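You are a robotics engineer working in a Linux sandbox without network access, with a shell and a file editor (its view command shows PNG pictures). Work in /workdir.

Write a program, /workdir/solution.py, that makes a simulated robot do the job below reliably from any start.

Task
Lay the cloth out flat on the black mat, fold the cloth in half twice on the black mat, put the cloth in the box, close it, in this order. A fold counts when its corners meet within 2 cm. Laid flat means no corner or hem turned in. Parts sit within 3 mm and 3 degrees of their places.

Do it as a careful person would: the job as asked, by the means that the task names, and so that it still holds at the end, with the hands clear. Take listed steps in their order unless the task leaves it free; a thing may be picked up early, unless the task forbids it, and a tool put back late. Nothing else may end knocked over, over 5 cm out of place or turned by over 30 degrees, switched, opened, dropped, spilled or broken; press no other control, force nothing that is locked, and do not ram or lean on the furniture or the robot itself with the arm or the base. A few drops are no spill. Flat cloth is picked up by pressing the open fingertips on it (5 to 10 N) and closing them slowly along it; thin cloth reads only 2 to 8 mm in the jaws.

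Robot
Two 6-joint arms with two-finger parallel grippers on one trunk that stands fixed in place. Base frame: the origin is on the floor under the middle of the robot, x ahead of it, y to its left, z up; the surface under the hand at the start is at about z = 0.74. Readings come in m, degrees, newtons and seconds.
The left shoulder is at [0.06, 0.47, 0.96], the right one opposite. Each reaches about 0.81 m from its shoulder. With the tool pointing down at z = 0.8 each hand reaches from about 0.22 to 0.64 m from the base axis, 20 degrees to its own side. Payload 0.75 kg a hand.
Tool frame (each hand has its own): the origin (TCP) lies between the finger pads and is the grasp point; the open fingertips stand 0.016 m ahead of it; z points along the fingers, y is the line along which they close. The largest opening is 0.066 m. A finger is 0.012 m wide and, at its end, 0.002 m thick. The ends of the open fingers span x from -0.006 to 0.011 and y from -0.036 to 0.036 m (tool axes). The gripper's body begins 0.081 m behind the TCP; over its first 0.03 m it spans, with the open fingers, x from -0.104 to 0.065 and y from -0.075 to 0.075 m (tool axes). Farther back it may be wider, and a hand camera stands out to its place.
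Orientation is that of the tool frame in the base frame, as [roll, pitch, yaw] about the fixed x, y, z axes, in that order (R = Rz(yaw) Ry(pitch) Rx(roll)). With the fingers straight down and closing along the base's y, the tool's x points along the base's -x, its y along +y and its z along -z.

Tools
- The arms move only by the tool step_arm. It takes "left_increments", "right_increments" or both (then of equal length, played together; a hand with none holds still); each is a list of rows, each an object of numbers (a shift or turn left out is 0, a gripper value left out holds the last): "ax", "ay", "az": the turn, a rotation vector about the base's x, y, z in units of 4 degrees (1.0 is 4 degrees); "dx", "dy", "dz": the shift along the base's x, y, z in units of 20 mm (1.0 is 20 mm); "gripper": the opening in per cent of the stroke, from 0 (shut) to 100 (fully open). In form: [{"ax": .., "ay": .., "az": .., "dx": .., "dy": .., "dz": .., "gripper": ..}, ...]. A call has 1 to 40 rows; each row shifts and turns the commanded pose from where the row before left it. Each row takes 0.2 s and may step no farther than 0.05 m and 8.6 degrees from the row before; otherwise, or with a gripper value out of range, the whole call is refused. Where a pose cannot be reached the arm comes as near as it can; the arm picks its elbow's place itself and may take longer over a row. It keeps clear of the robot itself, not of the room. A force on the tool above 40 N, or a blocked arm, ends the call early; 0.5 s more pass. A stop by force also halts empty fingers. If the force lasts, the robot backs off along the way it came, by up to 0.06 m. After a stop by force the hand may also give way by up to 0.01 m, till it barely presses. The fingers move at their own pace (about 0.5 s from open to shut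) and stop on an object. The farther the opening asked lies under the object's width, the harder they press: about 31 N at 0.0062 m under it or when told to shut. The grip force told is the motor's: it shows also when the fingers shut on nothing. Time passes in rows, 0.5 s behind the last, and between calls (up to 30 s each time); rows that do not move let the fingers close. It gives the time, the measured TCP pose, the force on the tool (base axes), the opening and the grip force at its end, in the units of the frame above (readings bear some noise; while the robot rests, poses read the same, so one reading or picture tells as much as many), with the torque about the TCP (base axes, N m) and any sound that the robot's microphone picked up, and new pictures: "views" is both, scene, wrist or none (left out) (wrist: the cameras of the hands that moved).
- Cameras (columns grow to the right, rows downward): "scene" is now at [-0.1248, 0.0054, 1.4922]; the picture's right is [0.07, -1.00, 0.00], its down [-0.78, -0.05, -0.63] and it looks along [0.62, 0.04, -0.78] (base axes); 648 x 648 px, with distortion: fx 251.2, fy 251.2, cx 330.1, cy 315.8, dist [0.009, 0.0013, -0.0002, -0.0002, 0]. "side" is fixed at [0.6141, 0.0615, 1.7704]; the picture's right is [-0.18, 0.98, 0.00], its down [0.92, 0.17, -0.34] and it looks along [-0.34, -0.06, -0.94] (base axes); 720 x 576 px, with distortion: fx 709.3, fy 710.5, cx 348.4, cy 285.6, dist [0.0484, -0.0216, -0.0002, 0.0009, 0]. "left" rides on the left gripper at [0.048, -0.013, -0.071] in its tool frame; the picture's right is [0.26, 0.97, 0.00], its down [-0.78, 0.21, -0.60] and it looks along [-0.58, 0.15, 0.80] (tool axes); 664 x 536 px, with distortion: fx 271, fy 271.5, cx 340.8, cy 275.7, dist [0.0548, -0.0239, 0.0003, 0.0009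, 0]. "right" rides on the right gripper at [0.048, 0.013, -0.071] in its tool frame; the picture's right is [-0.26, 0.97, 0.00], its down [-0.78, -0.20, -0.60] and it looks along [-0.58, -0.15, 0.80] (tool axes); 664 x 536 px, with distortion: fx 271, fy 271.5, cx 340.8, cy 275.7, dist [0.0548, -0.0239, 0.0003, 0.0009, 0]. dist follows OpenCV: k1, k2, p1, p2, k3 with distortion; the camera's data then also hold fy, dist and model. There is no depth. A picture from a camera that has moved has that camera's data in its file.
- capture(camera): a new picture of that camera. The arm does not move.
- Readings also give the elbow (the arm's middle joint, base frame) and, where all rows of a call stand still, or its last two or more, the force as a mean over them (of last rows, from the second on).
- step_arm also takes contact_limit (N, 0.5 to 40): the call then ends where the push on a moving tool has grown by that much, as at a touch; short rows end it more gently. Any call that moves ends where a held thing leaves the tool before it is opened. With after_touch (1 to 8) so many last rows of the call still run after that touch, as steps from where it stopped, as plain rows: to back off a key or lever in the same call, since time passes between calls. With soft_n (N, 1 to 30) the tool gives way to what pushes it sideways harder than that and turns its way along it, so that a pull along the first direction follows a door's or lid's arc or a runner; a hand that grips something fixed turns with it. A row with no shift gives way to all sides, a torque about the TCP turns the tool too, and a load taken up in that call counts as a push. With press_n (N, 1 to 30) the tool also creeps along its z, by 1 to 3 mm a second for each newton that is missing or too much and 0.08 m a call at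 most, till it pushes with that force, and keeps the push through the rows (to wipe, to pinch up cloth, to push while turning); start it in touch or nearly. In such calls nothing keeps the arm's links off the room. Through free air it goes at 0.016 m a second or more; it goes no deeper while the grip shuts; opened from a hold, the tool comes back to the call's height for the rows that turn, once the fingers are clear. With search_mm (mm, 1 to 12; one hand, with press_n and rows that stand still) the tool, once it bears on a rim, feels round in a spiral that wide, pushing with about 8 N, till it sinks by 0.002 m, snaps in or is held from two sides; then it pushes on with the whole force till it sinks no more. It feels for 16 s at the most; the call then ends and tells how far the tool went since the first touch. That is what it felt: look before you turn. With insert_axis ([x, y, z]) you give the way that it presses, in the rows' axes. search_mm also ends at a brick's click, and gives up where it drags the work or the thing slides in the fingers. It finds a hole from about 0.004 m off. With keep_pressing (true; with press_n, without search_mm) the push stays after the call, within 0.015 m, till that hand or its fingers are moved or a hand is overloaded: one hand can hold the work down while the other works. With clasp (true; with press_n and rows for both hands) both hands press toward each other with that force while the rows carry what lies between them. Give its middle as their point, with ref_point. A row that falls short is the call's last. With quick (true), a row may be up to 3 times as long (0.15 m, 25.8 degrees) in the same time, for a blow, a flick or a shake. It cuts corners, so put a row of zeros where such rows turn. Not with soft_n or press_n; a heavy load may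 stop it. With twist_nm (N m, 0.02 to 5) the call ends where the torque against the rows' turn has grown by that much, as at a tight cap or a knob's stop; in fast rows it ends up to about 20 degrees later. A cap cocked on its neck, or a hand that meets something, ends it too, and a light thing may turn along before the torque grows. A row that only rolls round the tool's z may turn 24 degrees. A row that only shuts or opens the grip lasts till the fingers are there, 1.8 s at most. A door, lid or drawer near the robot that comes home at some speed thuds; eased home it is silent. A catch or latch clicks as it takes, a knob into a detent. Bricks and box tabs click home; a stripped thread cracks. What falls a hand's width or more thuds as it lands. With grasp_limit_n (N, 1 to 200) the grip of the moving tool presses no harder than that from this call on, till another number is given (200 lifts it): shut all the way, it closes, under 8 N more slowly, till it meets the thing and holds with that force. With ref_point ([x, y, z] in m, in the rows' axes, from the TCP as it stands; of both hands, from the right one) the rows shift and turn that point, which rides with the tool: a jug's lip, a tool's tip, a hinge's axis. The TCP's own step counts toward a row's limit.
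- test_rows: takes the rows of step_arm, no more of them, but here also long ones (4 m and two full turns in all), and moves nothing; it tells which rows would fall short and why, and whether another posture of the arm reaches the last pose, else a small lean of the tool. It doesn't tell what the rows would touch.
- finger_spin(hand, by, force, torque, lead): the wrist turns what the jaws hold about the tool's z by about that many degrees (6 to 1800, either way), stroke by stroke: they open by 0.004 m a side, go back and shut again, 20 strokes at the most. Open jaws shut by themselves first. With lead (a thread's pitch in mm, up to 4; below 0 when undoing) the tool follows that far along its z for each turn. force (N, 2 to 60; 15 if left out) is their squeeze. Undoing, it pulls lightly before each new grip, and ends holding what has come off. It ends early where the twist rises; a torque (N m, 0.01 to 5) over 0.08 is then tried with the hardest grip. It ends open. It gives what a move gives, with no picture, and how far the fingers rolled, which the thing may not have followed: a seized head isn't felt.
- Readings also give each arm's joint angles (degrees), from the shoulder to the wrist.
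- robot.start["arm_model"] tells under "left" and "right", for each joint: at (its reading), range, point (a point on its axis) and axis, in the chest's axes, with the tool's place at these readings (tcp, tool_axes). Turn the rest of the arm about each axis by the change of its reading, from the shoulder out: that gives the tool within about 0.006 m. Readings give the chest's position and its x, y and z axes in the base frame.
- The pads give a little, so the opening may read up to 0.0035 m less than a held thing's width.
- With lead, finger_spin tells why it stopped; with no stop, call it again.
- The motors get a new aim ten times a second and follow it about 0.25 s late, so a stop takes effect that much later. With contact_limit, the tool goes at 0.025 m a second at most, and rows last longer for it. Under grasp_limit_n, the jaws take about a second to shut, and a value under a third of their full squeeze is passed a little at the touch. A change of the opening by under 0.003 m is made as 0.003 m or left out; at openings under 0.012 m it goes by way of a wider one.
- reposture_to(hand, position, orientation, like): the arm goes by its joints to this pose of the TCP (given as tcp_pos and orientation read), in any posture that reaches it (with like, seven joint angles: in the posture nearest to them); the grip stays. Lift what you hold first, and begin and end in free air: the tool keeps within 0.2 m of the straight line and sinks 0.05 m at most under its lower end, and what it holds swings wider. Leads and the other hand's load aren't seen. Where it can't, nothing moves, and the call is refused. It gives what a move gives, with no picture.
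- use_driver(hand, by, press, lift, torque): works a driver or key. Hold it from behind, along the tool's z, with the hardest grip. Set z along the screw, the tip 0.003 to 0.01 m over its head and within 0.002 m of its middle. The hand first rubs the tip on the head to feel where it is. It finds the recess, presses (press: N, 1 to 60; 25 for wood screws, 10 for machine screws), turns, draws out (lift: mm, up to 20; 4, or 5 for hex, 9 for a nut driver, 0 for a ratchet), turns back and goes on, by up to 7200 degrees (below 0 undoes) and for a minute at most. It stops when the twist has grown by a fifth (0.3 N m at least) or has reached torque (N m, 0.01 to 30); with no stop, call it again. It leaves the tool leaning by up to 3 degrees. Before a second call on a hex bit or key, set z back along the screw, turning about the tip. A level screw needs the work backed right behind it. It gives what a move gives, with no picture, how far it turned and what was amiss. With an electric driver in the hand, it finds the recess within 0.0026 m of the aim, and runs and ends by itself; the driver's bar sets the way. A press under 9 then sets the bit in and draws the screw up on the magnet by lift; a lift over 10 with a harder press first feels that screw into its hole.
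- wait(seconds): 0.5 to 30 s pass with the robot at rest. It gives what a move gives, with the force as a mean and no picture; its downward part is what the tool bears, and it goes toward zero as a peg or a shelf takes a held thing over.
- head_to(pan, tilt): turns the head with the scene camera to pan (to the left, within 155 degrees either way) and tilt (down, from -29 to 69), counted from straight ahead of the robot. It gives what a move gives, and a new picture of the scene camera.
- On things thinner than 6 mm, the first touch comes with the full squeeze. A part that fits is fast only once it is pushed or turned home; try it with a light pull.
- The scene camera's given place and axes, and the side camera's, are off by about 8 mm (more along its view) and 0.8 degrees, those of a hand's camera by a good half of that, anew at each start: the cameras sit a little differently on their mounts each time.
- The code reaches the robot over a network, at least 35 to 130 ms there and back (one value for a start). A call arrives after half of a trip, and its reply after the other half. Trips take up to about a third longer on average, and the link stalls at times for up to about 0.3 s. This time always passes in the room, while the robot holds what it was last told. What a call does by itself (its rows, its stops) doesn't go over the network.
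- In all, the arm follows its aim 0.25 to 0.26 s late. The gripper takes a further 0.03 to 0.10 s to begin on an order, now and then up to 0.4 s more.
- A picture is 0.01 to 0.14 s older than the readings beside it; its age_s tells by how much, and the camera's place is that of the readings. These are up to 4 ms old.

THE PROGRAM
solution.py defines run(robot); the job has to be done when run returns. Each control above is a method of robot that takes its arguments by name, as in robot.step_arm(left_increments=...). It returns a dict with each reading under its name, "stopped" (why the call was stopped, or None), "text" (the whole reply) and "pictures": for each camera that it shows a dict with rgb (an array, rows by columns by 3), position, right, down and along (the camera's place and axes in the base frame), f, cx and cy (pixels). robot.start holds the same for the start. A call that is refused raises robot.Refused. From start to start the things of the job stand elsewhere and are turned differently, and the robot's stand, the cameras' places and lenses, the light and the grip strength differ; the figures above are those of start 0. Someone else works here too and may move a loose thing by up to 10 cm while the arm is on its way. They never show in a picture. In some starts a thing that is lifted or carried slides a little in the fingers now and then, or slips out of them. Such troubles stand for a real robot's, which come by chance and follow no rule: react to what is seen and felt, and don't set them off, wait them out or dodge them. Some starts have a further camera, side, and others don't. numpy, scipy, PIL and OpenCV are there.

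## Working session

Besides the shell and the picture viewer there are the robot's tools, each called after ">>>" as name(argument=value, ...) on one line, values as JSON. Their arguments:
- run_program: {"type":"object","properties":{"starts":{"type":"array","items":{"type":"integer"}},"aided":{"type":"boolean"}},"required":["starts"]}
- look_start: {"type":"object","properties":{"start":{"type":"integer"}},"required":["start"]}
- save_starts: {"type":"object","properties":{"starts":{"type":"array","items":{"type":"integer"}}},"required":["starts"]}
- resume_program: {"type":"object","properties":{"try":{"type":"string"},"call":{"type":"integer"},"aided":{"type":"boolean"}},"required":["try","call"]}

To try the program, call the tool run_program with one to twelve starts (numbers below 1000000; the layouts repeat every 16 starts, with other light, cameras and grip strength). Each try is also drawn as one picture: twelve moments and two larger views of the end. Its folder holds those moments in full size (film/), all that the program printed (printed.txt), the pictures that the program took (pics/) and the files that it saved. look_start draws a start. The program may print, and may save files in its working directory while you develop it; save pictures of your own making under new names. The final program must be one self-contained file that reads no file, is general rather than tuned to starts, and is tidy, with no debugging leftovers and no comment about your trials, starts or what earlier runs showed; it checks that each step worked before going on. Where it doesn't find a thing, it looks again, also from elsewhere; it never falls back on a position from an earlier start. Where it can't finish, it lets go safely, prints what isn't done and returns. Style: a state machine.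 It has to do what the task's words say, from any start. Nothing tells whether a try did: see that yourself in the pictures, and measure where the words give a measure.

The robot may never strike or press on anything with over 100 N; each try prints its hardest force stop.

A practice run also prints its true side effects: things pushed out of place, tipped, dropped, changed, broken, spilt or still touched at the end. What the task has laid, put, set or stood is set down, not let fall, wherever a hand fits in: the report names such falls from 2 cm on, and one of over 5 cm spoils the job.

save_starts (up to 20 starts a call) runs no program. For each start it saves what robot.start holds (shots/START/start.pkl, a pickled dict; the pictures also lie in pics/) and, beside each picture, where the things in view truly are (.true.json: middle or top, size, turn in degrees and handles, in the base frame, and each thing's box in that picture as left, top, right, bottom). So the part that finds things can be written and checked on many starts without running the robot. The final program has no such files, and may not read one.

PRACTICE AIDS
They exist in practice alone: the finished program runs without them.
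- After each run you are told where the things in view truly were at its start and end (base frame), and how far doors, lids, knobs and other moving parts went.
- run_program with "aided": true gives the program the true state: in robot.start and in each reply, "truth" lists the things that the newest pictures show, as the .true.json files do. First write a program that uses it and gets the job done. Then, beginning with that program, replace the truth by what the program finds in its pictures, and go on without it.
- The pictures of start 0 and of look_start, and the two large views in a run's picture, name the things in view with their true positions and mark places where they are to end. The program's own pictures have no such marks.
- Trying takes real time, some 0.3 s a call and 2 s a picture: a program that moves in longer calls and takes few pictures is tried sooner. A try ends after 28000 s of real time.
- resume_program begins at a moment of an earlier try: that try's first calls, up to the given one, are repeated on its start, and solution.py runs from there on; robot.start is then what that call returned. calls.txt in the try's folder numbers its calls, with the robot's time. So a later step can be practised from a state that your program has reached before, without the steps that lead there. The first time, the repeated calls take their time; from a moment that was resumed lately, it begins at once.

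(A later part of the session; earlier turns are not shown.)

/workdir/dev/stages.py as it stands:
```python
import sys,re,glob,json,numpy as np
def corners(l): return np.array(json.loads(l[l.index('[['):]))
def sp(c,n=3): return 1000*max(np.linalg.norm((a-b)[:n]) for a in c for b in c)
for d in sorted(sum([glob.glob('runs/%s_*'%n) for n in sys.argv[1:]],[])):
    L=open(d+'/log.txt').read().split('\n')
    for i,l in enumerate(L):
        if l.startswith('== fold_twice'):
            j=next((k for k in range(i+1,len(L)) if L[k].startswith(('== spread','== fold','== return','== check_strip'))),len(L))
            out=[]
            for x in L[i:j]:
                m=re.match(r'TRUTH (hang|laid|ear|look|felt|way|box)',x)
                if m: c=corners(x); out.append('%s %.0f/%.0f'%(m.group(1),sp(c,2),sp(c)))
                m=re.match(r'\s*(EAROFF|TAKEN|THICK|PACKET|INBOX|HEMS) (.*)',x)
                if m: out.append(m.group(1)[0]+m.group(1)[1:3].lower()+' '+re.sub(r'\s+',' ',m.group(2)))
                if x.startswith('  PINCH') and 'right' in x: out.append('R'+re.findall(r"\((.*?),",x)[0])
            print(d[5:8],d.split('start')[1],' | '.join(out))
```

```bash
cd /workdir; cat src/i_job.py src/f_hands.py src/z_run.py
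```

```text
# ---------------------------------------------------------------- the job

class Job:
    """The state machine. Each state looks at what there is, does one step if need be, and names the next state."""
    LID_ASIDE, BOX_ASIDE = np.array([0.36, -0.47]), np.array([0.41, 0.39, Folder.WAY_IN - 45.0])
    HAND_OVER = np.array([0.305, -0.06])      # where both hands reach the lid
    STEPS = ("lay the cloth out flat", "fold it once", "fold it a second time", "put it in the box", "close the box")
    STATES = {                # state: steps done when it begins, visits allowed, state after trouble
        "survey": (0, 6, "survey"),
        "clear": (0, 24, "clear"),
        "spread": (0, 130, "spread"),
        "iron": (0, 36, "spread"),
        "fold_once": (1, 16, "spread"),
        "check_strip": (1, 36, "check_strip"),
        "fold_twice": (2, 20, "check_packet"),
        "check_packet": (2, 30, "check_packet"),
        "stow": (3, 14, "check_stowed"),
        "check_stowed": (3, 24, "check_stowed"),
        "return_box": (4, 6, "return_box"),
        "fetch_lid": (4, 14, "fetch_lid"),
        "close": (4, 6, "check_closed"),
        "check_closed": (4, 9, "check_closed"),
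    }
    CHECKS = {                # measure: its limit, failures in a row before that widens, and by what share it does each time
        "unevenness": (1.0, 3, 0.06),
        "first fold, mm": (16.0, 1, 0.15),
        "second fold, mm": (24.0, 4, 0.05),
        "layers short of the corner": (1.7, 0, 0.1),
        "fold in the box, mm": (26.0, 1, 0.15),
    }
    PATIENCE, TIME_LIMIT = 4200.0, 5600.0     # seconds after which the widest limits hold, and after which the cloth is left as it lies

    def __init__(self, robot):
        self.rig = Rig(robot)
        self.room = Room(self.rig)
        self.eyes = Eyes(self.rig, self.room)
        self.hands = Hands(self.rig, self.room)
        self.mover = Mover(self.rig, self.room, self.eyes)
        self.spreader = Spreader(self.rig, self.room, self.eyes, self.hands)
        self.folder = Folder(self.rig, self.room, self.hands)
        self.visits = dict.fromkeys(self.STATES, 0)
        self.failures = dict.fromkeys(self.CHECKS, 0)
        self.home = None          # where the box stood before it was slid aside
        self.outline = self.square = None
        self.ironed = self.stowed = False

    def run(self, state="survey"):
        while state != "done":
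            done, allowed, fallback = self.STATES[state]
            self.visits[state] += 1
            JOB.enter(self, state)  #dev
            if self.visits[state] > allowed or (done < 4 and self.rig.reply["time"] > self.TIME_LIMIT):
                self.make_safe()
                self.say("Gave up at '%s'. Not done: %s." % (state, ", ".join(self.STEPS[done:])))
                return
            try:
                state = getattr(self, state)()
            except (Trouble, self.rig.robot.Refused) as trouble:
                self.say("Trouble at '%s': %s" % (state, trouble))
                self.make_safe()
                state = fallback
        self.rig.park()
        self.say("The cloth lies folded in the box, and the box is closed.")

    def say(self, text):
        print("%5.0f s  %s" % (self.rig.reply["time"], text))
        log('SAY', text)  #dev

    def passes(self, measure, value):
        """Whether a measure is within its limit. That widens a little while the step keeps failing, since the measures err too."""
        limit, grace, growth = self.CHECKS[measure]
        widening = growth * max(0, self.failures[measure] - grace) + (self.rig.reply["time"] > self.PATIENCE)
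        good = value < limit * (1.0 + min(0.5, widening))
        self.failures[measure] = 0 if good else self.failures[measure] + 1
        self.say("%s: %.3g, %s" % (measure, value, "good" if good else "to be done again"))
        return good

    def make_safe(self):
        """Sets down what the hands hold, lets go and takes them out of the way."""
        def attempt(action, *arguments):
            try:
                action(*arguments)
            except (Trouble, self.rig.robot.Refused):
                return False
            return True

        for arm in self.rig.arms.values():
            arm.rebase()
        holding = [side for side in SIDES if self.hands.holds(side)]
        if holding:
            attempt(self.hands.set_down, holding)
        for side in SIDES:
            if side in holding or self.hands.tip(side)[2] < TABLE + 0.12:
                attempt(self.hands.let_go, [side])
        for side in SIDES:
            if not attempt(self.rig.park, [side]):
                attempt(self.rig.unlock, side)

    def look(self):
        self.outline = self.eyes.cloth()
        self.square = Square(self.outline)
        return self.square

    def in_the_way(self):
        """The lid or the box if it stands where the cloth is to be spread, else None."""
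        places = self.room.places
        if square(places["lid"], BOX_HALF)[:, 1].max() > -0.30:
            return "lid"
        return "box" if square(places["box"], BOX_HALF)[:, 1].min() < 0.215 or not self.box_at(self.BOX_ASIDE, 0.03, 14.0) else None

    def box_at(self, place, within, degrees):
        box = self.room.places["box"]
        return norm(box[:2] - place[:2]) < within and abs(wrap(box[2] - place[2], 90.0)) < degrees

    def slide_aside(self):
        stood = self.mover.slide_box(self.BOX_ASIDE, 7.0)
        self.home = stood if self.home is None else self.home

    def survey(self):
        self.eyes.survey()
        return "clear"

    def clear(self):
        if self.visits["clear"] % 8 == 0:
            return "survey"
        self.eyes.glance()
        thing = self.in_the_way()
        if thing == "lid":
            self.mover.move_lid("right", [np.r_[self.LID_ASIDE, 90.0 * k] for k in range(4)])
        elif thing == "box":
            self.slide_aside()
        return "clear" if thing else "spread"

    def spread(self):
        self.rig.park(opening=0.0)
        for side in filter(self.hands.holds, SIDES):
            self.spreader.draw_out(side)
        self.stowed = False
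        square, ironed = self.look(), self.ironed
        log('UNEVEN %.2f' % square.unevenness()); square.share > 0.85 and corner_report(self.outline, square, 'ironed' if ironed else 'laid')  #dev
        if self.in_the_way():
            return "clear"
        if self.room.floor_gaps(self.outline.middle, without=("lid",))[0] < 0.0:
            return "check_stowed"
        if square.lies_open() and not ironed:
            return "iron"
        self.ironed = False
        if square.lies_open() and self.passes("unevenness", square.unevenness()):
            return "fold_once"
        if square.lies_open() and square.blunt.max() > 0.013:
            self.spreader.turn_over(self.outline, square)
        else:
            self.spreader.step(self.outline)
        return "spread"

    def iron(self):
        self.ironed = True
        self.spreader.smooth(self.square, range(4))
        return "spread"

    def fold_once(self):
        self.folder.once(self.square)
        return "check_strip"

    def check_strip(self):
        square = self.look()
        log('STRIP %.0f' % (1000 * square.strip_error()))  #dev
        if self.passes("first fold, mm", 1000 * square.strip_error()):
            return "fold_twice"
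        self.spreader.held = list(square.corners[2:])
        return "spread"

    def fold_twice(self):
        self.folder.twice(self.outline, self.square)
        return "check_packet"

    def check_packet(self):
        square = self.look()
        log('PACKET %.0f' % (1000 * square.packet_error()))  #dev
        if (self.passes("second fold, mm", 1000 * square.packet_error())
                and self.passes("layers short of the corner", 4.0 - self.folder.layers_at(square, (self.folder.apex(square) + 2) % 4))):
            return "stow"
        self.spreader.held = []
        return "check_strip" if square.share > 0.45 else "spread"

    def stow(self):
        self.eyes.find("box", "left")
        if not self.box_at(self.BOX_ASIDE, 0.035, 16.0):
            self.slide_aside()
            return "check_packet"
        self.stowed = True
        self.folder.stow(self.square)
        return "check_stowed"

    def check_stowed(self):
        self.eyes.glance()
        spots, over_rim, outline = self.eyes.contents()
        log('CONTENTS', len(spots) * 9e-6, over_rim)  #dev
        if len(spots) < 50:
            return "check_packet" if self.stowed else "spread"
        log('INBOX %.0f' % (1000 * Square(outline).packet_error()))  #dev
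        if self.stowed and over_rim < 0.0002 and self.passes("fold in the box, mm", 1000 * Square(outline).packet_error()):
            return "return_box"
        self.stowed = False
        self.folder.retrieve(spots)
        return "check_stowed"

    def return_box(self):
        self.eyes.glance()
        if self.home is None or self.box_at(self.home, 0.036, 12.0):
            return "fetch_lid"
        self.mover.slide_box(self.home, 3.0, short=0.022)
        return "return_box"

    def fetch_lid(self):
        self.eyes.glance()
        lid = self.room.places["lid"]
        if norm(lid[:2] - self.rig.arms["left"].shoulder[:2]) < norm(self.HAND_OVER - self.rig.arms["left"].shoulder[:2]) + 0.015:
            return "close"
        self.mover.move_lid("right", self.hand_over_places())
        return "fetch_lid"

    def hand_over_places(self):
        return [np.r_[self.HAND_OVER, yaw] for yaw in (90.0, -90.0)]

    def close(self):
        self.mover.close_box()
        return "check_closed"

    def check_closed(self):
        if not self.eyes.lid_on_box():
            return "fetch_lid"
        lid, box = self.eyes.find("lid", "left", TABLE + SEAT), self.room.places["box"]
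        proud = self.eyes.excess["lid"] - self.eyes.excess["box"]
        log('CLOSED?', (lid - box) * [1000, 1000, 1], proud * 1000, JOB.get('box lid'), JOB.get('cloth box'))  #dev
        if proud < 0.003 and norm(lid[:2] - box[:2]) < 0.02 and abs(wrap(lid[2] - box[2], 90.0)) < 6.0:
            return "done"
        self.mover.move_lid("left", self.hand_over_places(), TABLE + SEAT)
        return "check_closed"


# ---------------------------------------------------------------- handling cloth

class Hands:
    """Pinches, carries, stretches and lays cloth."""
    PRESS = 11.0              # newtons on the mat during a pinch
    TILT = 2.5                # degrees by which the finger that irons is raised over the one that holds
    WIDE = STROKE - 0.002
    HELD = 0.0009             # least opening with cloth in the jaws

    def __init__(self, rig, room):
        self.rig, self.room, self.arms = rig, room, rig.arms

    def pose(self, side):
        return self.arms[side].p.copy(), self.arms[side].R.copy()

    def tip(self, side):
        return tip_of(self.pose(side))

    def holds(self, side):
        return self.HELD < self.arms[side].opening < 0.02

    def span(self):
        return norm(self.tip("left") - self.tip("right"))

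    def touch_down(self, poses, force=PRESS):
        """Sets the fingertips on what lies under them, in steps that all lead downwards, and presses."""
        for height in (0.017, 0.009):
            if any(self.arms[side].p[2] > pose[0][2] + height - 0.004 for side, pose in poses.items()):
                self.rig.go({side: raised(pose, height) for side, pose in poses.items()}, step=0.012)
        falling = dict(poses)
        for height in (0.001, -0.003, -0.007, -0.011):
            self.rig.go({side: raised(pose, height) for side, pose in falling.items()}, step=0.005, contact=True)
            falling = {side: pose for side, pose in falling.items() if self.arms[side].p[2] < pose[0][2] + height + 0.0025}
            if not falling:
                break
        self.press(poses, force)

    def press(self, sides, force=PRESS):
        """Presses the fingertips down where they are."""
        for _ in range(4):
            heights = {side: self.arms[side].p[2] for side in sides}
            for side in sides:
                self.arms[side].goal = self.arms[side].q.copy()
            self.rig.play({side: [(self.arms[side].goal, None, force)] * 2 for side in sides}, contact=True)
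            if max(heights[side] - self.arms[side].p[2] for side in sides) < 0.0012:
                break

    def rub(self, paths, force=PRESS):
        """Follows paths of (pose, opening) pressed on the mat; what the hands lag is added to their aim."""
        extra = {side: UP * (self.arms[side].p[2] - path[0][0][0][2]) for side, path in paths.items()}
        length = len(next(iter(paths.values())))
        for first in range(1, length + 4, 4):
            parts = {side: path[first:first + 4] or path[-1:] * 2 for side, path in paths.items()}
            rows = {side: [(self.arms[side].joints_for(p + extra[side], R), opening, force) for (p, R), opening in part]
                    for side, part in parts.items()}
            for _ in range(4):
                if self.rig.play(rows, contact=True):
                    break
                rows = {side: part[-1:] * 2 for side, part in rows.items()}
            for side, part in parts.items():
                lag = extra[side][:2] + (part[-1][0][0] - self.arms[side].p)[:2]
                extra[side][:2] = lag * min(1.0, 0.02 / max(norm(lag), 1e-9))

    def approach(self, grips):
        """Brings the open fingers over their places; hands close together come in from outside."""
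        poses = {grip.side: grip.pose for grip in grips}
        outward = {side: np.zeros(2) for side in poses}
        if len(grips) == 2 and norm(grips[0].pose[0] - grips[1].pose[0]) < 0.27:
            outward = {side: unit(pose[0] - self.arms[side].shoulder)[:2] * -0.05 for side, pose in poses.items()}
        high = self.room.bend({side: raised(moved(pose, outward[side]), 0.12) for side, pose in poses.items()}, poses)
        self.rig.swing(high, {grip.side: grip.opening for grip in grips}, rest=0)
        self.rig.go({side: raised(pose, 0.05) for side, pose in poses.items()})

    def shut(self, sides, force=PRESS):
        """Shuts the fingers slowly, pressed down with this force, and goes on where cloth that shifts in the jaws has stopped the robot."""
        for _ in range(3):
            steps = {side: self.arms[side].opening * np.array([0.8, 0.55, 0.3, 0.0]) for side in sides}
            if self.rig.play({side: [(self.arms[side].goal, opening * (opening > 0.012), force) for opening in steps[side]]
                              for side in sides}, contact=True):
                break

    def gather(self, grips, lift):
        """From over their places, shuts the fingers on the cloth and lifts it."""
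        poses = {grip.side: grip.pose for grip in grips}
        self.touch_down(poses)
        log('  LANDED', {k: ((self.arms[k].p - p[0]) * 1000).round(1) for k, p in poses.items()})  #dev
        self.shut(poses)
        self.keep_going({side: [raised(pose, lift)] for side, pose in poses.items()}, step=0.01)
        log('  PINCH', {g.side: (self.arms[g.side].opening, round(lean_of(g.pose))) for g in grips})  #dev

    def pinch(self, grips, lift=0.014, tries=1, deeper=(0.0, 0.0)):
        """Takes the cloth with these grips; True if every hand holds. A hand that misses tries again, so much deeper and more on one finger."""
        for attempt, roll in enumerate((0.0, 1.5, -3.0)[:tries]):
            if attempt:
                grips = [grip.varied(roll, deeper) for grip in grips]
                self.rig.swing({grip.side: raised(grip.pose, 0.028) for grip in grips}, {grip.side: grip.opening for grip in grips}, rest=3)
            self.gather(grips, lift)
            grips = [grip for grip in grips if not self.holds(grip.side)]
            if not grips:
                return True
        return False

    def drag(self, poses, shifts, force, openings=(None, None)):
        """Draws the pressed fingertips along."""
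        count = max(4, math.ceil(max(map(norm, shifts.values())) / 0.006))
        self.rub({side: [(moved(poses[side], shift * t), openings[0] and openings[0] + (openings[1] - openings[0]) * t)
                         for t in np.linspace(0, 1, count + 1)] for side, shift in shifts.items()}, force)

    def shove(self, shifts, force):
        """Draws the pressed fingertips along until they have truly gone this far."""
        starts = {side: self.pose(side) for side in shifts}
        aims = {side: np.zeros(2) for side in shifts}
        for _ in range(20):
            lacks = {side: shift - (self.arms[side].p - starts[side][0])[:2] for side, shift in shifts.items()}
            lacks = {side: lack for side, lack in lacks.items() if lack @ unit(shifts[side]) > 0.0012}
            if not lacks:
                break
            for side, lack in lacks.items():
                aims[side] = aims[side] + lack * min(1.0, 0.007 / norm(lack))
            self.rig.play({side: [(self.arms[side].joints_for(*moved(starts[side], aims[side])), None, force)] for side in lacks}, contact=True)

    def iron(self, corners, tug=0.0):
        """Flattens corners = {side: (point, outward)}: one finger holds the cloth down there while the other slides out over the tip."""
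        options = [self.room.grips(side, point + out * self.WIDE / 2, heading(out), self.WIDE, leeway=15) for side, (point, out) in corners.items()]
        both = len(options) == 2 and self.room.together(*options, 0.075)
        for grips in [both] if both else [found[:1] for found in options if found]:
            outs = {grip.side: direction(grip.closing) * np.sign(direction(grip.closing) @ corners[grip.side][1]) for grip in grips}
            shifts = {side: out * (self.WIDE - 0.012) / 2 for side, out in outs.items()}
            poses = {grip.side: with_tip(tip_of(moved(grip.pose, -shifts[grip.side])),
                                         turn(at_height(across(outs[grip.side]), 0.0) * -self.TILT) @ grip.pose[1]) for grip in grips}
            self.rig.park([side for side in SIDES if side not in poses])
            self.approach([Grip(side, pose, None, 0.012, 0.0) for side, pose in poses.items()])
            self.touch_down(poses, 9.0)
            goals = {side: self.arms[side].p[:2] + shifts[side] + outs[side] * tug for side in poses}
            self.drag(poses, shifts, 9.0, (0.012, self.WIDE))
            lacks = {side: (goals[side] - self.arms[side].p[:2]) @ outs[side] for side in poses}
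            log('  IRON', {g.side: (round(g.closing), round(lean_of(g.pose)), round(1000 * lacks[g.side], 1)) for g in grips})  #dev
            self.shove({side: outs[side] * lack for side, lack in lacks.items() if lack > 0.001}, 9.0)
            self.lift_off(list(poses))

    def remaining(self, routes):
        """What is left of these routes from where the hands are."""
        offs = np.sum([[norm(p - self.arms[side].p) + 0.003 * norm(turn_vector(R @ self.arms[side].R.T)) for p, R in route]
                       for side, route in routes.items()], axis=0)
        return {side: route[min(int(offs.argmin()) + 1, len(route) - 1):] for side, route in routes.items()}

    def keep_going(self, routes, **options):
        """Follows the routes, and takes them up again where a stop was only cloth shifting."""
        for _ in range(5):
            if self.rig.follow(routes, **options) or not self.rig.slipped():
                break
            routes = self.remaining(routes)

    def plan(self, ways, step=0.022, without=(), start=None):
        """Poses along ways = {side: [(fingertips, heading of the closing line, tilt if any)]}, leaned as little as may be."""
        last = start or {side: self.arms[side].pose_at(self.arms[side].goal) for side in ways}
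        before, routes = dict(last), {side: [] for side in ways}
        for leg in zip(*ways.values()):
            after = {side: with_tip(np.asarray(tip, float), turn(sum(tilt, np.zeros(3))) @ hand_axes(closing)) for side, (tip, closing, *tilt) in zip(ways, leg)}
            moves = {side: (tip_of(after[side]) - tip_of(before[side]), turn_vector(after[side][1] @ before[side][1].T)) for side in ways}
            count = math.ceil(max(max(norm(d) / step, norm(w) / 6.0, 1.0) for d, w in moves.values()))
            for t in np.arange(1, count + 1) / count:
                last = self.room.bend({side: with_tip(tip_of(before[side]) + d * t, turn(w * t) @ before[side][1])
                                       for side, (d, w) in moves.items()}, last, without)
                for side in ways:
                    routes[side].append(last[side])
            before = after
        return routes

    def carry(self, ways, step=0.022, without=(), **options):
        """Goes along these ways; where the robot finds its arms too close, they lean farther apart for the rest."""
        routes, usual = self.plan(ways, step, without), self.room.gap
        try:
            while True:
                try:
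                    return self.keep_going(routes, step=0.04, twist=7.5, **options)
                except Trouble:
                    if "other arm" not in self.rig.stopped or self.room.gap > usual + 0.025:
                        raise
                self.room.gap += 0.01
                routes = self.plan({side: [(tip_of(pose), heading(pose[1][:, 1])) for pose in route]
                                    for side, route in self.remaining(routes).items()}, step, without)
        finally:
            self.room.gap = usual

    def closing(self, side):
        return heading(self.arms[side].R[:, 1])

    def stretch(self, limit):
        """Moves the hands apart until the cloth holds them back; returns their distance."""
        poses = {side: self.arms[side].pose_at(self.arms[side].goal) for side in SIDES}
        along = unit(poses["left"][0] - poses["right"][0])
        lags, pulled = [], 0.0
        while self.span() < limit and pulled < 0.3 and all(map(self.holds, SIDES)):
            pulled += 0.016
            self.rig.go({side: (p + along * SIGN[side] * pulled / 2, R) for side, (p, R) in poses.items()}, contact=True)
            lags.append(pulled - self.span())
            if self.rig.stopped or lags[-1] - min(lags) > 0.008:
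                break
        return self.span()

    def set_down(self, sides):
        """Lowers the hands until what they hold rests on something."""
        drop = min(self.tip(side)[2] for side in sides) - TABLE - 0.012
        poses = {side: self.pose(side) for side in sides}
        if drop > 0.0:
            low = self.room.bend({side: raised(pose, -drop) for side, pose in poses.items()}, poses, without=("box", "lid"))
            for _ in range(2):
                if self.rig.go(low, step=0.01, contact=True, contact_limit=22):
                    break

    def open(self, sides, opening):
        self.rig.play({side: [(self.arms[side].goal, opening * t, 0.0) for t in (0.3, 0.6, 1, 1)] for side in sides})

    def let_go(self, sides, opening=0.04):
        self.open(sides, opening)
        self.lift_off(sides)

    def lift_off(self, sides):
        poses = {side: self.pose(side) for side in sides}
        high = self.room.above(poses)
        self.keep_going({side: [raised(pose, 0.03), high[side]] for side, pose in poses.items()}, step=0.02, rest=0)


def run(robot):
    Job(robot).run()
```

```bash
cd /workdir; cat dev/e51.py; echo ------; cat dev/full.py; echo -----; cat dev/mk.sh dev/final.sh; echo ----; cat dev/devhdr.py; echo; cat dev/e58.py
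```

```text
import os, random
def variant(n):
    for i in range(1000):
        try:
            os.mkdir('/tmp/var_%s_%d' % (TAG, i)); log('VARIANT', i, i % n); return i % n
        except FileExistsError: pass
        except Exception as e:
            log('VARIANT random', e); return random.randrange(n)
TAG = 'e51'
def run(robot):
    setup(robot, True); log('WALL', _time.time())
    if variant(2):
        Folder.CREST, Folder.BACK = 0.009, 0.008
        Folder.STOW_WAY = ((-0.125, 1.04), (-0.125, 0.995), (-0.09, 0.965), (-0.04, 0.935), (0.02, 0.88), (0.07, 0.82), (0.10, 0.78), (0.12, 0.762), (0.125, 0.757))
    o, sq = look('strip')
    guard(F.twice, o, sq); o, sq = look('packet'); spread4('packet'); save_state(rig, room, 'packet')
    E.find('box', 'left'); guard(F.stow, sq); E.contents(); spread4('box'); log('WALL', _time.time())
------
import traceback
def run(robot):
    global JOB
    job = Job(robot); JOB = Lab(job.rig, job.room); JOB.limit = 1500
    try: job.run()
    except SystemExit: log('TIME')
    except Exception: log(traceback.format_exc())
    log('END t=%.0f' % job.rig.reply['time'], {k: v for k, v in job.visits.items() if v})
-----
#!/bin/bash
cd /workdir; cat src/[a-y]_*.py dev/devhdr.py dev/common.py "$@" > solution.py; python3 -m py_compile solution.py && echo built
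#!/bin/bash
# builds the self-contained program
cd /workdir; python3 - <<'P'
import glob, re
text = ''.join(open(f).read() for f in sorted(glob.glob('src/[a-z]_*.py')))
text = '\n'.join(l for l in text.split('\n') if not l.rstrip().endswith('#dev'))
text = re.sub(r'\n{4,}', '\n\n\n', text)
open('solution.py', 'w').write(text)
assert 'JOB' not in text and ' log(' not in text
P
python3 -m py_compile solution.py && wc -l solution.py
----

import pickle, builtins, time as _time
np.set_printoptions(precision=4, suppress=True, linewidth=170)
LOG = open("log.txt", "w")
def log(*a): builtins.print(*a, file=LOG, flush=True)
def thing(r, n):
    t = [t for t in r.get('truth', []) if t['name'] == n]
    return t[0] if t else None
import sys
TRACE = open("trace.txt", "w")
def trace_call(rig, rows):
    f = sys._getframe(2); names = []
    while f and f.f_code.co_name != 'run' and len(names) < 6: names.append(f.f_code.co_name); f = f.f_back
    builtins.print('%.1f' % rig.reply['time'], len(next(iter(rows.values()))), '<'.join(names), *['%s %s o%.4f f%s' % (k[0], tip_of((a.p, a.R)).round(3), a.opening, a.force.round()) for k, a in rig.arms.items() if k + '_increments' in rows], rig.stopped or '', file=TRACE, flush=True)

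def run(robot):
    job = job_at(robot); F = job.folder; F.tail = np.array([0.45, 0.08])
    def stop(): raise SystemExit
    job.return_box = stop; job.spread = stop
    JOB.wide('right', 'before'); F.raise_ear(); JOB.wide('right', 'ear'); job.hands.let_go(SIDES)
    finish(job, 'check_packet')
```

```bash
cd /workdir; cat dev/common.py; cat dev/hems.py; cat dev/laid.py; cat dev/arch.py
```

```text
def save_state(rig, room, tag='state', extra=None):
    arms = {}
    for s, a in rig.arms.items():
        d = dict(a.__dict__); d['lens'] = {k: v for k, v in a.lens.items() if k != 'rgb'}; arms[s] = d
    pickle.dump(dict(arms=arms, scene=rig.scene_error, places=room.places, extra=extra, t=rig.reply['time']), open(tag + '.pkl', 'wb'))
    log('SAVED', tag, 'time', rig.reply['time'])

def load_state(robot):
    import base64
    global WHICH
    WHICH = min(STATES, key=lambda k: abs(STATES[k][0] - robot.start['time'])); log('STATE', WHICH, robot.start['time'])
    st = pickle.loads(base64.b64decode(STATES[WHICH][1]))
    rig = Rig.__new__(Rig); rig.robot = robot; rig.arms = {}; rig.scene_error = st['scene']; rig.stopped = ''
    for s, d in st['arms'].items():
        a = Arm.__new__(Arm); a.__dict__.update(d); rig.arms[s] = a
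    rig.take(robot.wait(seconds=0.5))
    for a in rig.arms.values(): a.rebase()
    room = Room(rig); room.places = st['places']
    return rig, room, st['extra']

def topview(view, centre, half=0.06, px=400, z=0.742):
    g = np.stack(np.meshgrid(np.linspace(half, -half, px), np.linspace(half, -half, px), indexing='ij'), -1).reshape(-1, 2) + np.asarray(centre)[:2]
    v, seen = sample(view, view.rgb, np.c_[g, np.full(len(g), z)])
    return (v * seen[:, None]).reshape(px, px, 3)[..., ::-1].astype(np.uint8).copy()

SHOTS = []
def shot(im, text=''):
    im = im.copy(); cv2.putText(im, text, (4, 18), 0, 0.6, (0, 0, 255), 2); SHOTS.append(im); builtins.print(text, file=open('shots.txt', 'a')); cv2.imwrite('shot%02d.png' % len(SHOTS), im)
def mosaic(views,c,half=0.21,px=420,z=0.743):
    g=np.stack(np.meshgrid(np.linspace(half,-half,px),np.linspace(half,-half,px),indexing='ij'),-1).reshape(-1,2)+c
    P=np.c_[g,np.full(len(g),z)]; best=np.full(len(g),1e9); out=np.zeros((len(g),3))
    for v in views:
        im=balanced(v); val,seen=sample(v,im,P); gain=2.9/np.median(im[yellowness(v)>0.3][:,0]) if (yellowness(v)>0.3).sum()>50 else 1
        cost=np.linalg.norm(P[:,:2]-v.C[:2],axis=1)+(5 if v.name=='scene' else 0); cost[~seen]=1e9
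        k=cost<best; out[k]=val[k]*gain; best[k]=cost[k]
    return np.clip(out*72,0,255).reshape(px,px,3)[...,::-1].astype(np.uint8).copy(), lambda p:(int((half-(p[1]-c[1]))/(2*half)*px),int((half-(p[0]-c[0]))/(2*half)*px))

class Lab:
    def __init__(s, rig, room):
        s.rig, s.room = rig, room; s.n = 0; s.t = None; s.oc = np.zeros((4, 3)); s.text = ''
        s.aided = 'truth' in rig.robot.start
    def get(s, name):
        if not s.aided: return None
        for cam in ('side', 'scene'):
            try: t = thing(s.rig.robot.capture(camera=cam), name)
            except s.rig.robot.Refused: continue
            if t: return t
    def truth(s, text=''):
        t = s.t = s.get('cloth')
        if not t: return
        s.oc = oc = np.array(t['own_corners'])
        log('TRUTH', text, 't=%.0f' % s.rig.reply['time'], 'open', t['lies_open'], 'top', t['top_z'], 'sides', [round(1000 * norm(oc[i] - oc[i - 1])) for i in range(4)], 'max', round(1000 * max(norm(a - b) for a in oc for b in oc)), t['own_corners'])
        return oc
    def dump(s, views, tag='snap', **more):
        s.n += 1
        pickle.dump(dict(views=[{k: v for k, v in w.__dict__.items() if k not in ('relative', 'yellow')} for w in views], truth=s.t, places=s.room.places, text=s.text, **more), open('%s%02d.pkl' % (tag, s.n), 'wb'))
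    def record(s, o):
        s.truth('look %d %s' % (s.n + 1, s.text)); s.dump(o.views)
        lo, hi = o.points.min(0), o.points.max(0)
        im, s.px = mosaic(o.views, (lo + hi) / 2, max(0.14, (hi - lo).max() / 2 + 0.03), 480)
        if s.t:
            for i, p in enumerate(s.oc): cv2.circle(im, s.px(p), 2, (0, 0, 255), -1); cv2.putText(im, str(i), (s.px(p)[0] + 4 + 9 * (i % 2), s.px(p)[1] + 12 * (i // 2)), 0, 0.45, (255, 255, 255), 1)
        shot(im, '%d %s %.2f' % (s.n, s.text, s.t['lies_open'] if s.t else -1)); s.last = len(SHOTS)
    def mark(s, points, colour=(0, 255, 0)):
        im = SHOTS[s.last - 1]
        for p in points: cv2.circle(im, s.px(p), 9, colour, 2)
        cv2.imwrite('shot%02d.png' % s.last, im)
    def label(s, p):
        d = np.linalg.norm(s.oc[:, :2] - p, axis=1); return 'c%d/%dmm' % (d.argmin(), 1000 * d.min())
    def chosen(s, tips, grips):
        log('CHOSEN', [(k, s.label(t.point), round(t.doubt, 1)) for k, t in tips.items()], [(round(g.closing), round(lean_of(g.pose)), round(g.cost)) for g in grips]); s.mark([t.point for t in tips.values()])
    def hung(s, span):
        log('SPAN', round(span, 3), [s.rig.arms[k].opening for k in SIDES])
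    def side_shot(s, text):
        shot(s.rig.look('scene').rgb[130:430, 190:490, ::-1].repeat(2, 0).repeat(2, 1), text)
    def close_up(s, side, text):
        a = s.rig.arms[side]; v = s.rig.look(side); u = v.project(tip_of((a.p, a.R)))[0].astype(int)
        shot(cv2.resize(v.rgb[u[1] - 150:u[1] + 150, u[0] - 150:u[0] + 150, ::-1], None, fx=1.6, fy=1.6), text)

def _tips(s, text, routes):
    s.truth(text + ' ' + str({k: tip_of(s.rig.arms[k].pose_at(s.rig.arms[k].q)).round(4).tolist() for k in routes}))
    for k in routes: s.close_up(k, text)
Lab.tips = _tips
def _wide(s, side, text):
    v = s.rig.look(side); shot(v.rgb[100:400, 190:490, ::-1][::-1, ::-1].repeat(2, 0).repeat(2, 1), text)
def _box_shot(s, views):
    s.text = 'box'; s.truth('box'); s.dump(views); shot(mosaic(views, s.room.places['box'][:2], 0.16, 480, 0.75)[0], 'box')
def _enter(s, job, state):
    s.text = state; log('== %s %d t=%.0f' % (state, job.visits[state], s.rig.reply['time']))
    if state in ('fold_once', 'fold_twice', 'stow', 'return_box') or state == 'spread' and job.visits[state] == 1:
        save_state(s.rig, s.room, '%s%d' % (state, job.visits[state]), dict(home=job.home, held=job.spreader.held))
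    if s.rig.reply['time'] > s.limit and state == 'spread': raise SystemExit
Lab.wide, Lab.box_shot, Lab.enter, Lab.limit = _wide, _box_shot, _enter, 1e9
def corner_report(o, sq, text):
    if not JOB.t: return
    rows = []
    for k in range(4):
        i = int(np.linalg.norm(JOB.oc[:, :2] - sq.corners[k], axis=1).argmin()); d = sq.corners[k] - JOB.oc[i, :2]
        rows.append('k%d=c%d in%.0f lat%.0f z%.0f b%.0f' % (k, i, 1000 * d @ sq.outward[k], 1000 * d @ across(sq.outward[k]), 1000 * (JOB.oc[i, 2] - TABLE), 1000 * sq.blunt[k]))
    log('CORNERS', text, ' | '.join(rows))
    ims = [mosaic(o.views, p - u * 0.025, 0.05, 240)[0] for p, u in zip(sq.corners, sq.outward)]
    shot(np.vstack([np.hstack([ims[3], ims[2]]), np.hstack([ims[0], ims[1]])]), text)
def _box_side(s, text):
    shot(s.rig.look('scene').rgb[170:410, 80:320, ::-1].repeat(2, 0).repeat(2, 1), text)
Lab.box_side = _box_side
import sys,re,glob,json,numpy as np
def corners(l): return np.array(json.loads(l[l.index('[['):]))
for d in sorted(sum([glob.glob('runs/%s_*'%n) for n in sys.argv[1:]],[])):
    L=open(d+'/log.txt').read().split('\n')
    for i,l in enumerate(L):
        if l.startswith('== fold_twice'):
            j=next((k for k in range(i+1,len(L)) if L[k].startswith('==')),len(L))
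            c0=corners(next(x for x in L[i::-1] if x.startswith('TRUTH look')))
            left=np.argsort(-c0[:,1])[:2]; right=np.argsort(-c0[:,1])[2:]
            o=[*left[np.argsort(c0[left,2])],*right[np.argsort(c0[right,2])]]
            out=[]; feels=[]
            for x in L[i:j]:
                m=re.match(r'TRUTH (first|held|hang|laid)',x)
                if m:
                    c=corners(x)[o]; k=m.group(1)
                    if k in('first','held'): e=1000*(c-c0[o]); out.append('%s L %3.0f %3.0f R %3.0f %3.0f dx %3.0f %3.0f'%(k,-e[0,1],-e[1,1],e[2,1],e[3,1],e[1,0]-e[0,0],e[3,0]-e[2,0]))
                    elif k=='hang': out.append('hz %3.0f %3.0f %3.0f %3.0f'%tuple(1000*(c[:,2]-.74))+' y %3.0f %3.0f %3.0f %3.0f'%tuple(1000*(c[:,1]-.08)))
                    else: out.append('=> %.0f'%(1000*max(np.linalg.norm((a-b)[:2]) for a in c for b in c)))
                m=re.match(r'\s*(HEMS|LEVEL|SHUT|CREST) (.*)',x)
                if m: out.append(m.group(1)[0]+(m.group(2).split()[-1 if m.group(1)=='CREST' else 0]).replace('0.00',''))
            print(d[5:8],'%3s'%d.split('start')[1],' '.join(out))
import sys,re,glob,json,numpy as np
np.set_printoptions(linewidth=200,suppress=True,precision=0)
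def corners(l): return np.array(json.loads(l[l.index('[['):]))
rows=[]
for d in sorted(sum([glob.glob('runs/%s_*'%n) for n in sys.argv[1:]],[])):
    L=open(d+'/log.txt').read().split('\n')
    for i,l in enumerate(L):
        if l.startswith('== fold_twice'):
            j=next((k for k in range(i+1,len(L)) if L[k].startswith('== check_packet')),len(L))
            try: c0=corners(next(x for x in L[i::-1] if x.startswith('TRUTH look')))
            except StopIteration: continue
            left=np.argsort(-c0[:,1])[:2]; right=np.argsort(-c0[:,1])[2:]
            o=[*left[np.argsort(c0[left,2])],*right[np.argsort(c0[right,2])]]
            g=lambda key,a=i,b=j:next((corners(x)[o] for x in L[a:b] if x.startswith('TRUTH '+key)),None)
            held,hang,laid,look=g('held'),g('hang'),g('laid'),g('look',j,j+6)
            if hang is None or look is None: continue
            e=1000*(look-look.mean(0)); s0=1000*np.r_[(c0[o][1]-c0[o][0])[:2],(c0[o][3]-c0[o][2])[:2]]
            h=1000*(held-c0[o]); gat=np.array([-h[0,1],-h[1,1],h[2,1],h[3,1]])
            sp=max(np.linalg.norm((a-b)[:2]) for a in e for b in e)
            f=lambda v:' '.join('%3.0f'%x for x in v)
            print(d[5:8],'%3s'%d.split('start')[1],'strip',f(s0),'| gath',f(gat),'| hz',f(1000*(hang[:,2]-.74)),'| X',f(e[:,0]),'| Y',f(e[:,1]),'| Z',f(1000*(look[:,2]-.74)),'=> %.0f'%sp)
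            if sp<60: rows.append(np.r_[e[:,0],e[:,1]])
r=np.array(rows); print('median',np.median(r,0),'mean',r.mean(0),'sd',r.std(0))
import sys,re,glob,json,numpy as np,cv2
def corners(l): return np.array(json.loads(l[l.index('[['):]))
items=[]; key=sys.argv[1]
for d in sorted(sum([glob.glob('runs/%s_*'%n) for n in sys.argv[2:]],[])):
    L=open(d+'/log.txt').read().split('\n'); T=open(d+'/shots.txt').read().split('\n'); ks=[i for i,t in enumerate(T) if t==key]; n=0
    for i,l in enumerate(L):
        if l.startswith('== fold_twice'):
            j=next((k for k in range(i+1,len(L)) if L[k].startswith('== check_packet')),len(L))
            if not any('HEMS' in x for x in L[i:j]): continue
            k=ks[n]; n+=1
            c0=corners(next(x for x in L[i::-1] if x.startswith('TRUTH look')))
            left=np.argsort(-c0[:,1])[:2]; right=np.argsort(-c0[:,1])[2:]
            o=[*left[np.argsort(c0[left,2])],*right[np.argsort(c0[right,2])]]
            g=lambda key,a=i,b=j:next((corners(x)[o] for x in L[a:b] if x.startswith('TRUTH '+key)),None)
            hang,look=g('hang'),g('look',j,j+6); h=[x for x in L[i:j] if 'HEMS' in x][0].split()[-1]
            if hang is None:
                if float(h)>0: continue
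                e=99; t='miss'
            else:
                x=1000*look[:,0]; e=(abs(x[0]-x[1])+abs(x[2]-x[3]))/2; t='e%.0f sp%.0f'%(e,1000*max(np.linalg.norm((a-b)[:2]) for a in look for b in look))
            im=cv2.resize(cv2.imread(d+'/shot%02d.png'%(k+1))[60:480,90:510],(245,245),interpolation=cv2.INTER_AREA)
            cv2.putText(im,d.split('start')[1]+' '+t+' H'+h[3:],(3,238),0,0.5,(255,255,255),1); items.append((e,im))
items.sort(key=lambda t:t[0]); ims=[t[1] for t in items]
while len(ims)%8: ims.append(np.zeros_like(ims[0]))
cv2.imwrite('view/m.png',np.vstack([np.hstack(ims[i:i+8]) for i in range(0,len(ims),8)]))
```

```bash
cd /workdir; cat runs/096_start107/shots.txt | sed -n 20,32p; grep -n -A14 "TAKEN" runs/096_start107/log.txt | cut -c1-330 | head -40; cat dev/pick.py
```

```text
crest
held
hang
11 check_packet 0.25
way
way
box
box
14 spread 0.22
15 spread 0.22
16 spread 0.60
17 spread 0.79
18 spread 0.79
146:  TAKEN 0.0032
147-TRUTH way 0.0029 t=776 open 0.19 top 0.852 sides [14, 12, 14, 7] max 17 [[0.397, 0.097, 0.753], [0.402, 0.108, 0.75], [0.408, 0.097, 0.743], [0.402, 0.093, 0.741]]
148-TRUTH way 0.0031 t=782 open 0.22 top 0.789 sides [12, 14, 15, 19] max 23 [[0.436, 0.31, 0.756], [0.441, 0.323, 0.753], [0.455, 0.321, 0.749], [0.441, 0.309, 0.745]]
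149-== check_stowed 1 t=786
150-TRUTH box t=798 open 0.11 top 1.115 sides [12, 33, 21, 16] max 33 [[0.381, 0.391, 0.902], [0.358, 0.384, 0.925], [0.369, 0.373, 0.911], [0.382, 0.379, 0.903]]
151-CONTENTS 0.035136 0.002466
152-SQUARE [  1. 235. 127. 174.] skew 62 share 0.116 ragged 23 blunt [17. 13. 15.  3.]
153-INBOX inf
154-  LANDED {'left': array([ 3.7, -0.6,  5.4])}
155-   STOP t=809 stopped in row 2 (left hand): the held thing left the tool; the commanded pose is now the measured one
156-   STOP t=810 stopped in row 2 (left hand): the held thing left the tool; the commanded pose is now the measured one
157-  PINCH {'left': (0.0019, 0)}
158-== check_stowed 2 t=831
159-WATCH box [ 0.408   0.3867 61.7821] [ 0.444  0.42  60.   ]
160-TRUTH box t=840 open 0.22 top 0.796 sides [46, 84, 84, 45] max 84 [[0.452, 0.045, 0.752], [0.405, -0.025, 0.75], [0.458, 0.039, 0.764], [0.461, 0.001, 0.741]]
"""pick.py W COLS NAMES... : NAMES like 074_start32:12,13"""
import sys,cv2,numpy as np,glob
W=int(sys.argv[1]); C=int(sys.argv[2]); ims=[]
for a in sys.argv[3:]:
    d,ks=a.split(':'); fs=sorted(glob.glob('/workdir/runs/%s*/shot*.png'%d))
    for k in ks.split(','):
        im=cv2.resize(cv2.imread(fs[int(k)-1] if int(k)>0 else fs[int(k)]),(W,W),interpolation=cv2.INTER_AREA); cv2.putText(im,d[-2:]+':'+k,(3,W-6),0,0.5,(255,255,255),1); ims.append(im)
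while len(ims)%C: ims.append(np.zeros_like(ims[0]))
cv2.imwrite('/workdir/view/m.png',np.vstack([np.hstack(ims[i:i+C]) for i in range(0,len(ims),C)]))
```

```bash
cd /workdir; python3 dev/pick.py 400 4 096_start107:24,25,26,27; python3 dev/stages.py 096
```

```text
096 104 Hem 0.0 | look 272/272 | Pac inf
096 104 Hem 0.0035 | R0.0022 | hang 36/42 | laid 28/29 | ear 26/29 | look 28/28 | Pac 36
096 105 Hem 0.0061 | R0.0062 | hang 51/51 | laid 20/26 | ear 26/32 | look 25/32 | Pac 18 | Thi 2.08 | felt 25/30
096 105 Hem 0.0035 | R0.002 | hang 24/31 | laid 23/24 | ear 25/26 | look 25/26 | Pac 33
096 106 Hem 0.0038 | R0.0019 | hang 34/34 | laid 18/19 | ear 18/19 | look 18/19 | Pac 9 | Thi 2.34 | felt 18/19 | Ear [-12. 35.] | Tak 0.0 | Tak 0.0027 | way 19/19 | way 21/21 | box 21/21 | Inb 9
096 107 Hem 0.0048 | R0.0019 | hang 37/37 | laid 10/15 | ear 11/15 | look 11/16 | Pac 8 | Thi 2.81 | felt 12/15 | Ear [-11. 13.] | Tak 0.0032 | way 15/17 | way 22/23 | box 25/33 | Inb inf | box 84/84
096 108 Hem 0.0039 | R0.0062 | hang 25/26 | laid 23/25 | ear 24/26 | look 24/27 | Pac 39
096 109 Hem 0.004 | R0.0038 | hang 42/42 | laid 14/22 | ear 17/23 | look 16/23 | Pac 10 | Thi 3.12 | felt 15/19 | Ear [-10. 30.] | Tak 0.0034 | way 23/25 | way 20/23 | box 21/24 | Inb 11
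096 110 Hem 0.0035 | R0.0061 | hang 40/46 | laid 36/36 | ear 38/38 | look 38/38 | Pac 37
096 110 Hem 0.0 | look 278/278 | Pac inf
096 111 Hem 0.0052 | R0.0022 | hang 27/27 | laid 13/16 | ear 14/16 | look 12/17 | Pac 17 | Thi 2.67 | felt 15/15 | Ear [ 1. 32.] | Tak 0.0026 | way 21/21 | way 22/22 | box 22/23 | Inb 20
096 112 Hem 0.0036 | R0.0018 | hang 35/35 | laid 23/23 | ear 23/24 | look 23/24 | Pac 5 | Thi 2.71 | felt 23/24 | Ear [-6. 5.] | Tak 0.0033 | way 23/23 | way 31/31 | box 31/31 | Inb 37 | box 112/114
096 112 Hem 0.0 | look 275/275 | Pac inf
096 113 Hem 0.004 | R0.0022 | hang 59/59 | laid 13/24 | ear 14/24 | look 14/24 | Pac 15 | Thi 2.05 | felt 14/21
096 114 Hem 0.0048 | R0.0027 | hang 25/29 | laid 27/27 | ear 26/26 | look 27/27 | Pac 42
096 114 Hem 0.0037 | R0.0014 | hang 32/32 | laid 15/15 | ear 16/16 | look 16/16 | Pac 25
096 115 Hem 0.0044 | R0.0018 | hang 45/51 | laid 43/43 | ear 43/43 | look 43/43 | Pac 21 | Thi 0.05 | felt 43/43
096 115 Hem 0.0042 | R0.0018 | hang 42/42 | laid 14/21 | ear 17/23 | look 17/22 | Pac 11 | Thi 2.41 | felt 17/21 | Ear [ 3. 12.] | Tak 0.0031 | way 18/21 | way 28/31 | box 28/30 | Inb 21
```

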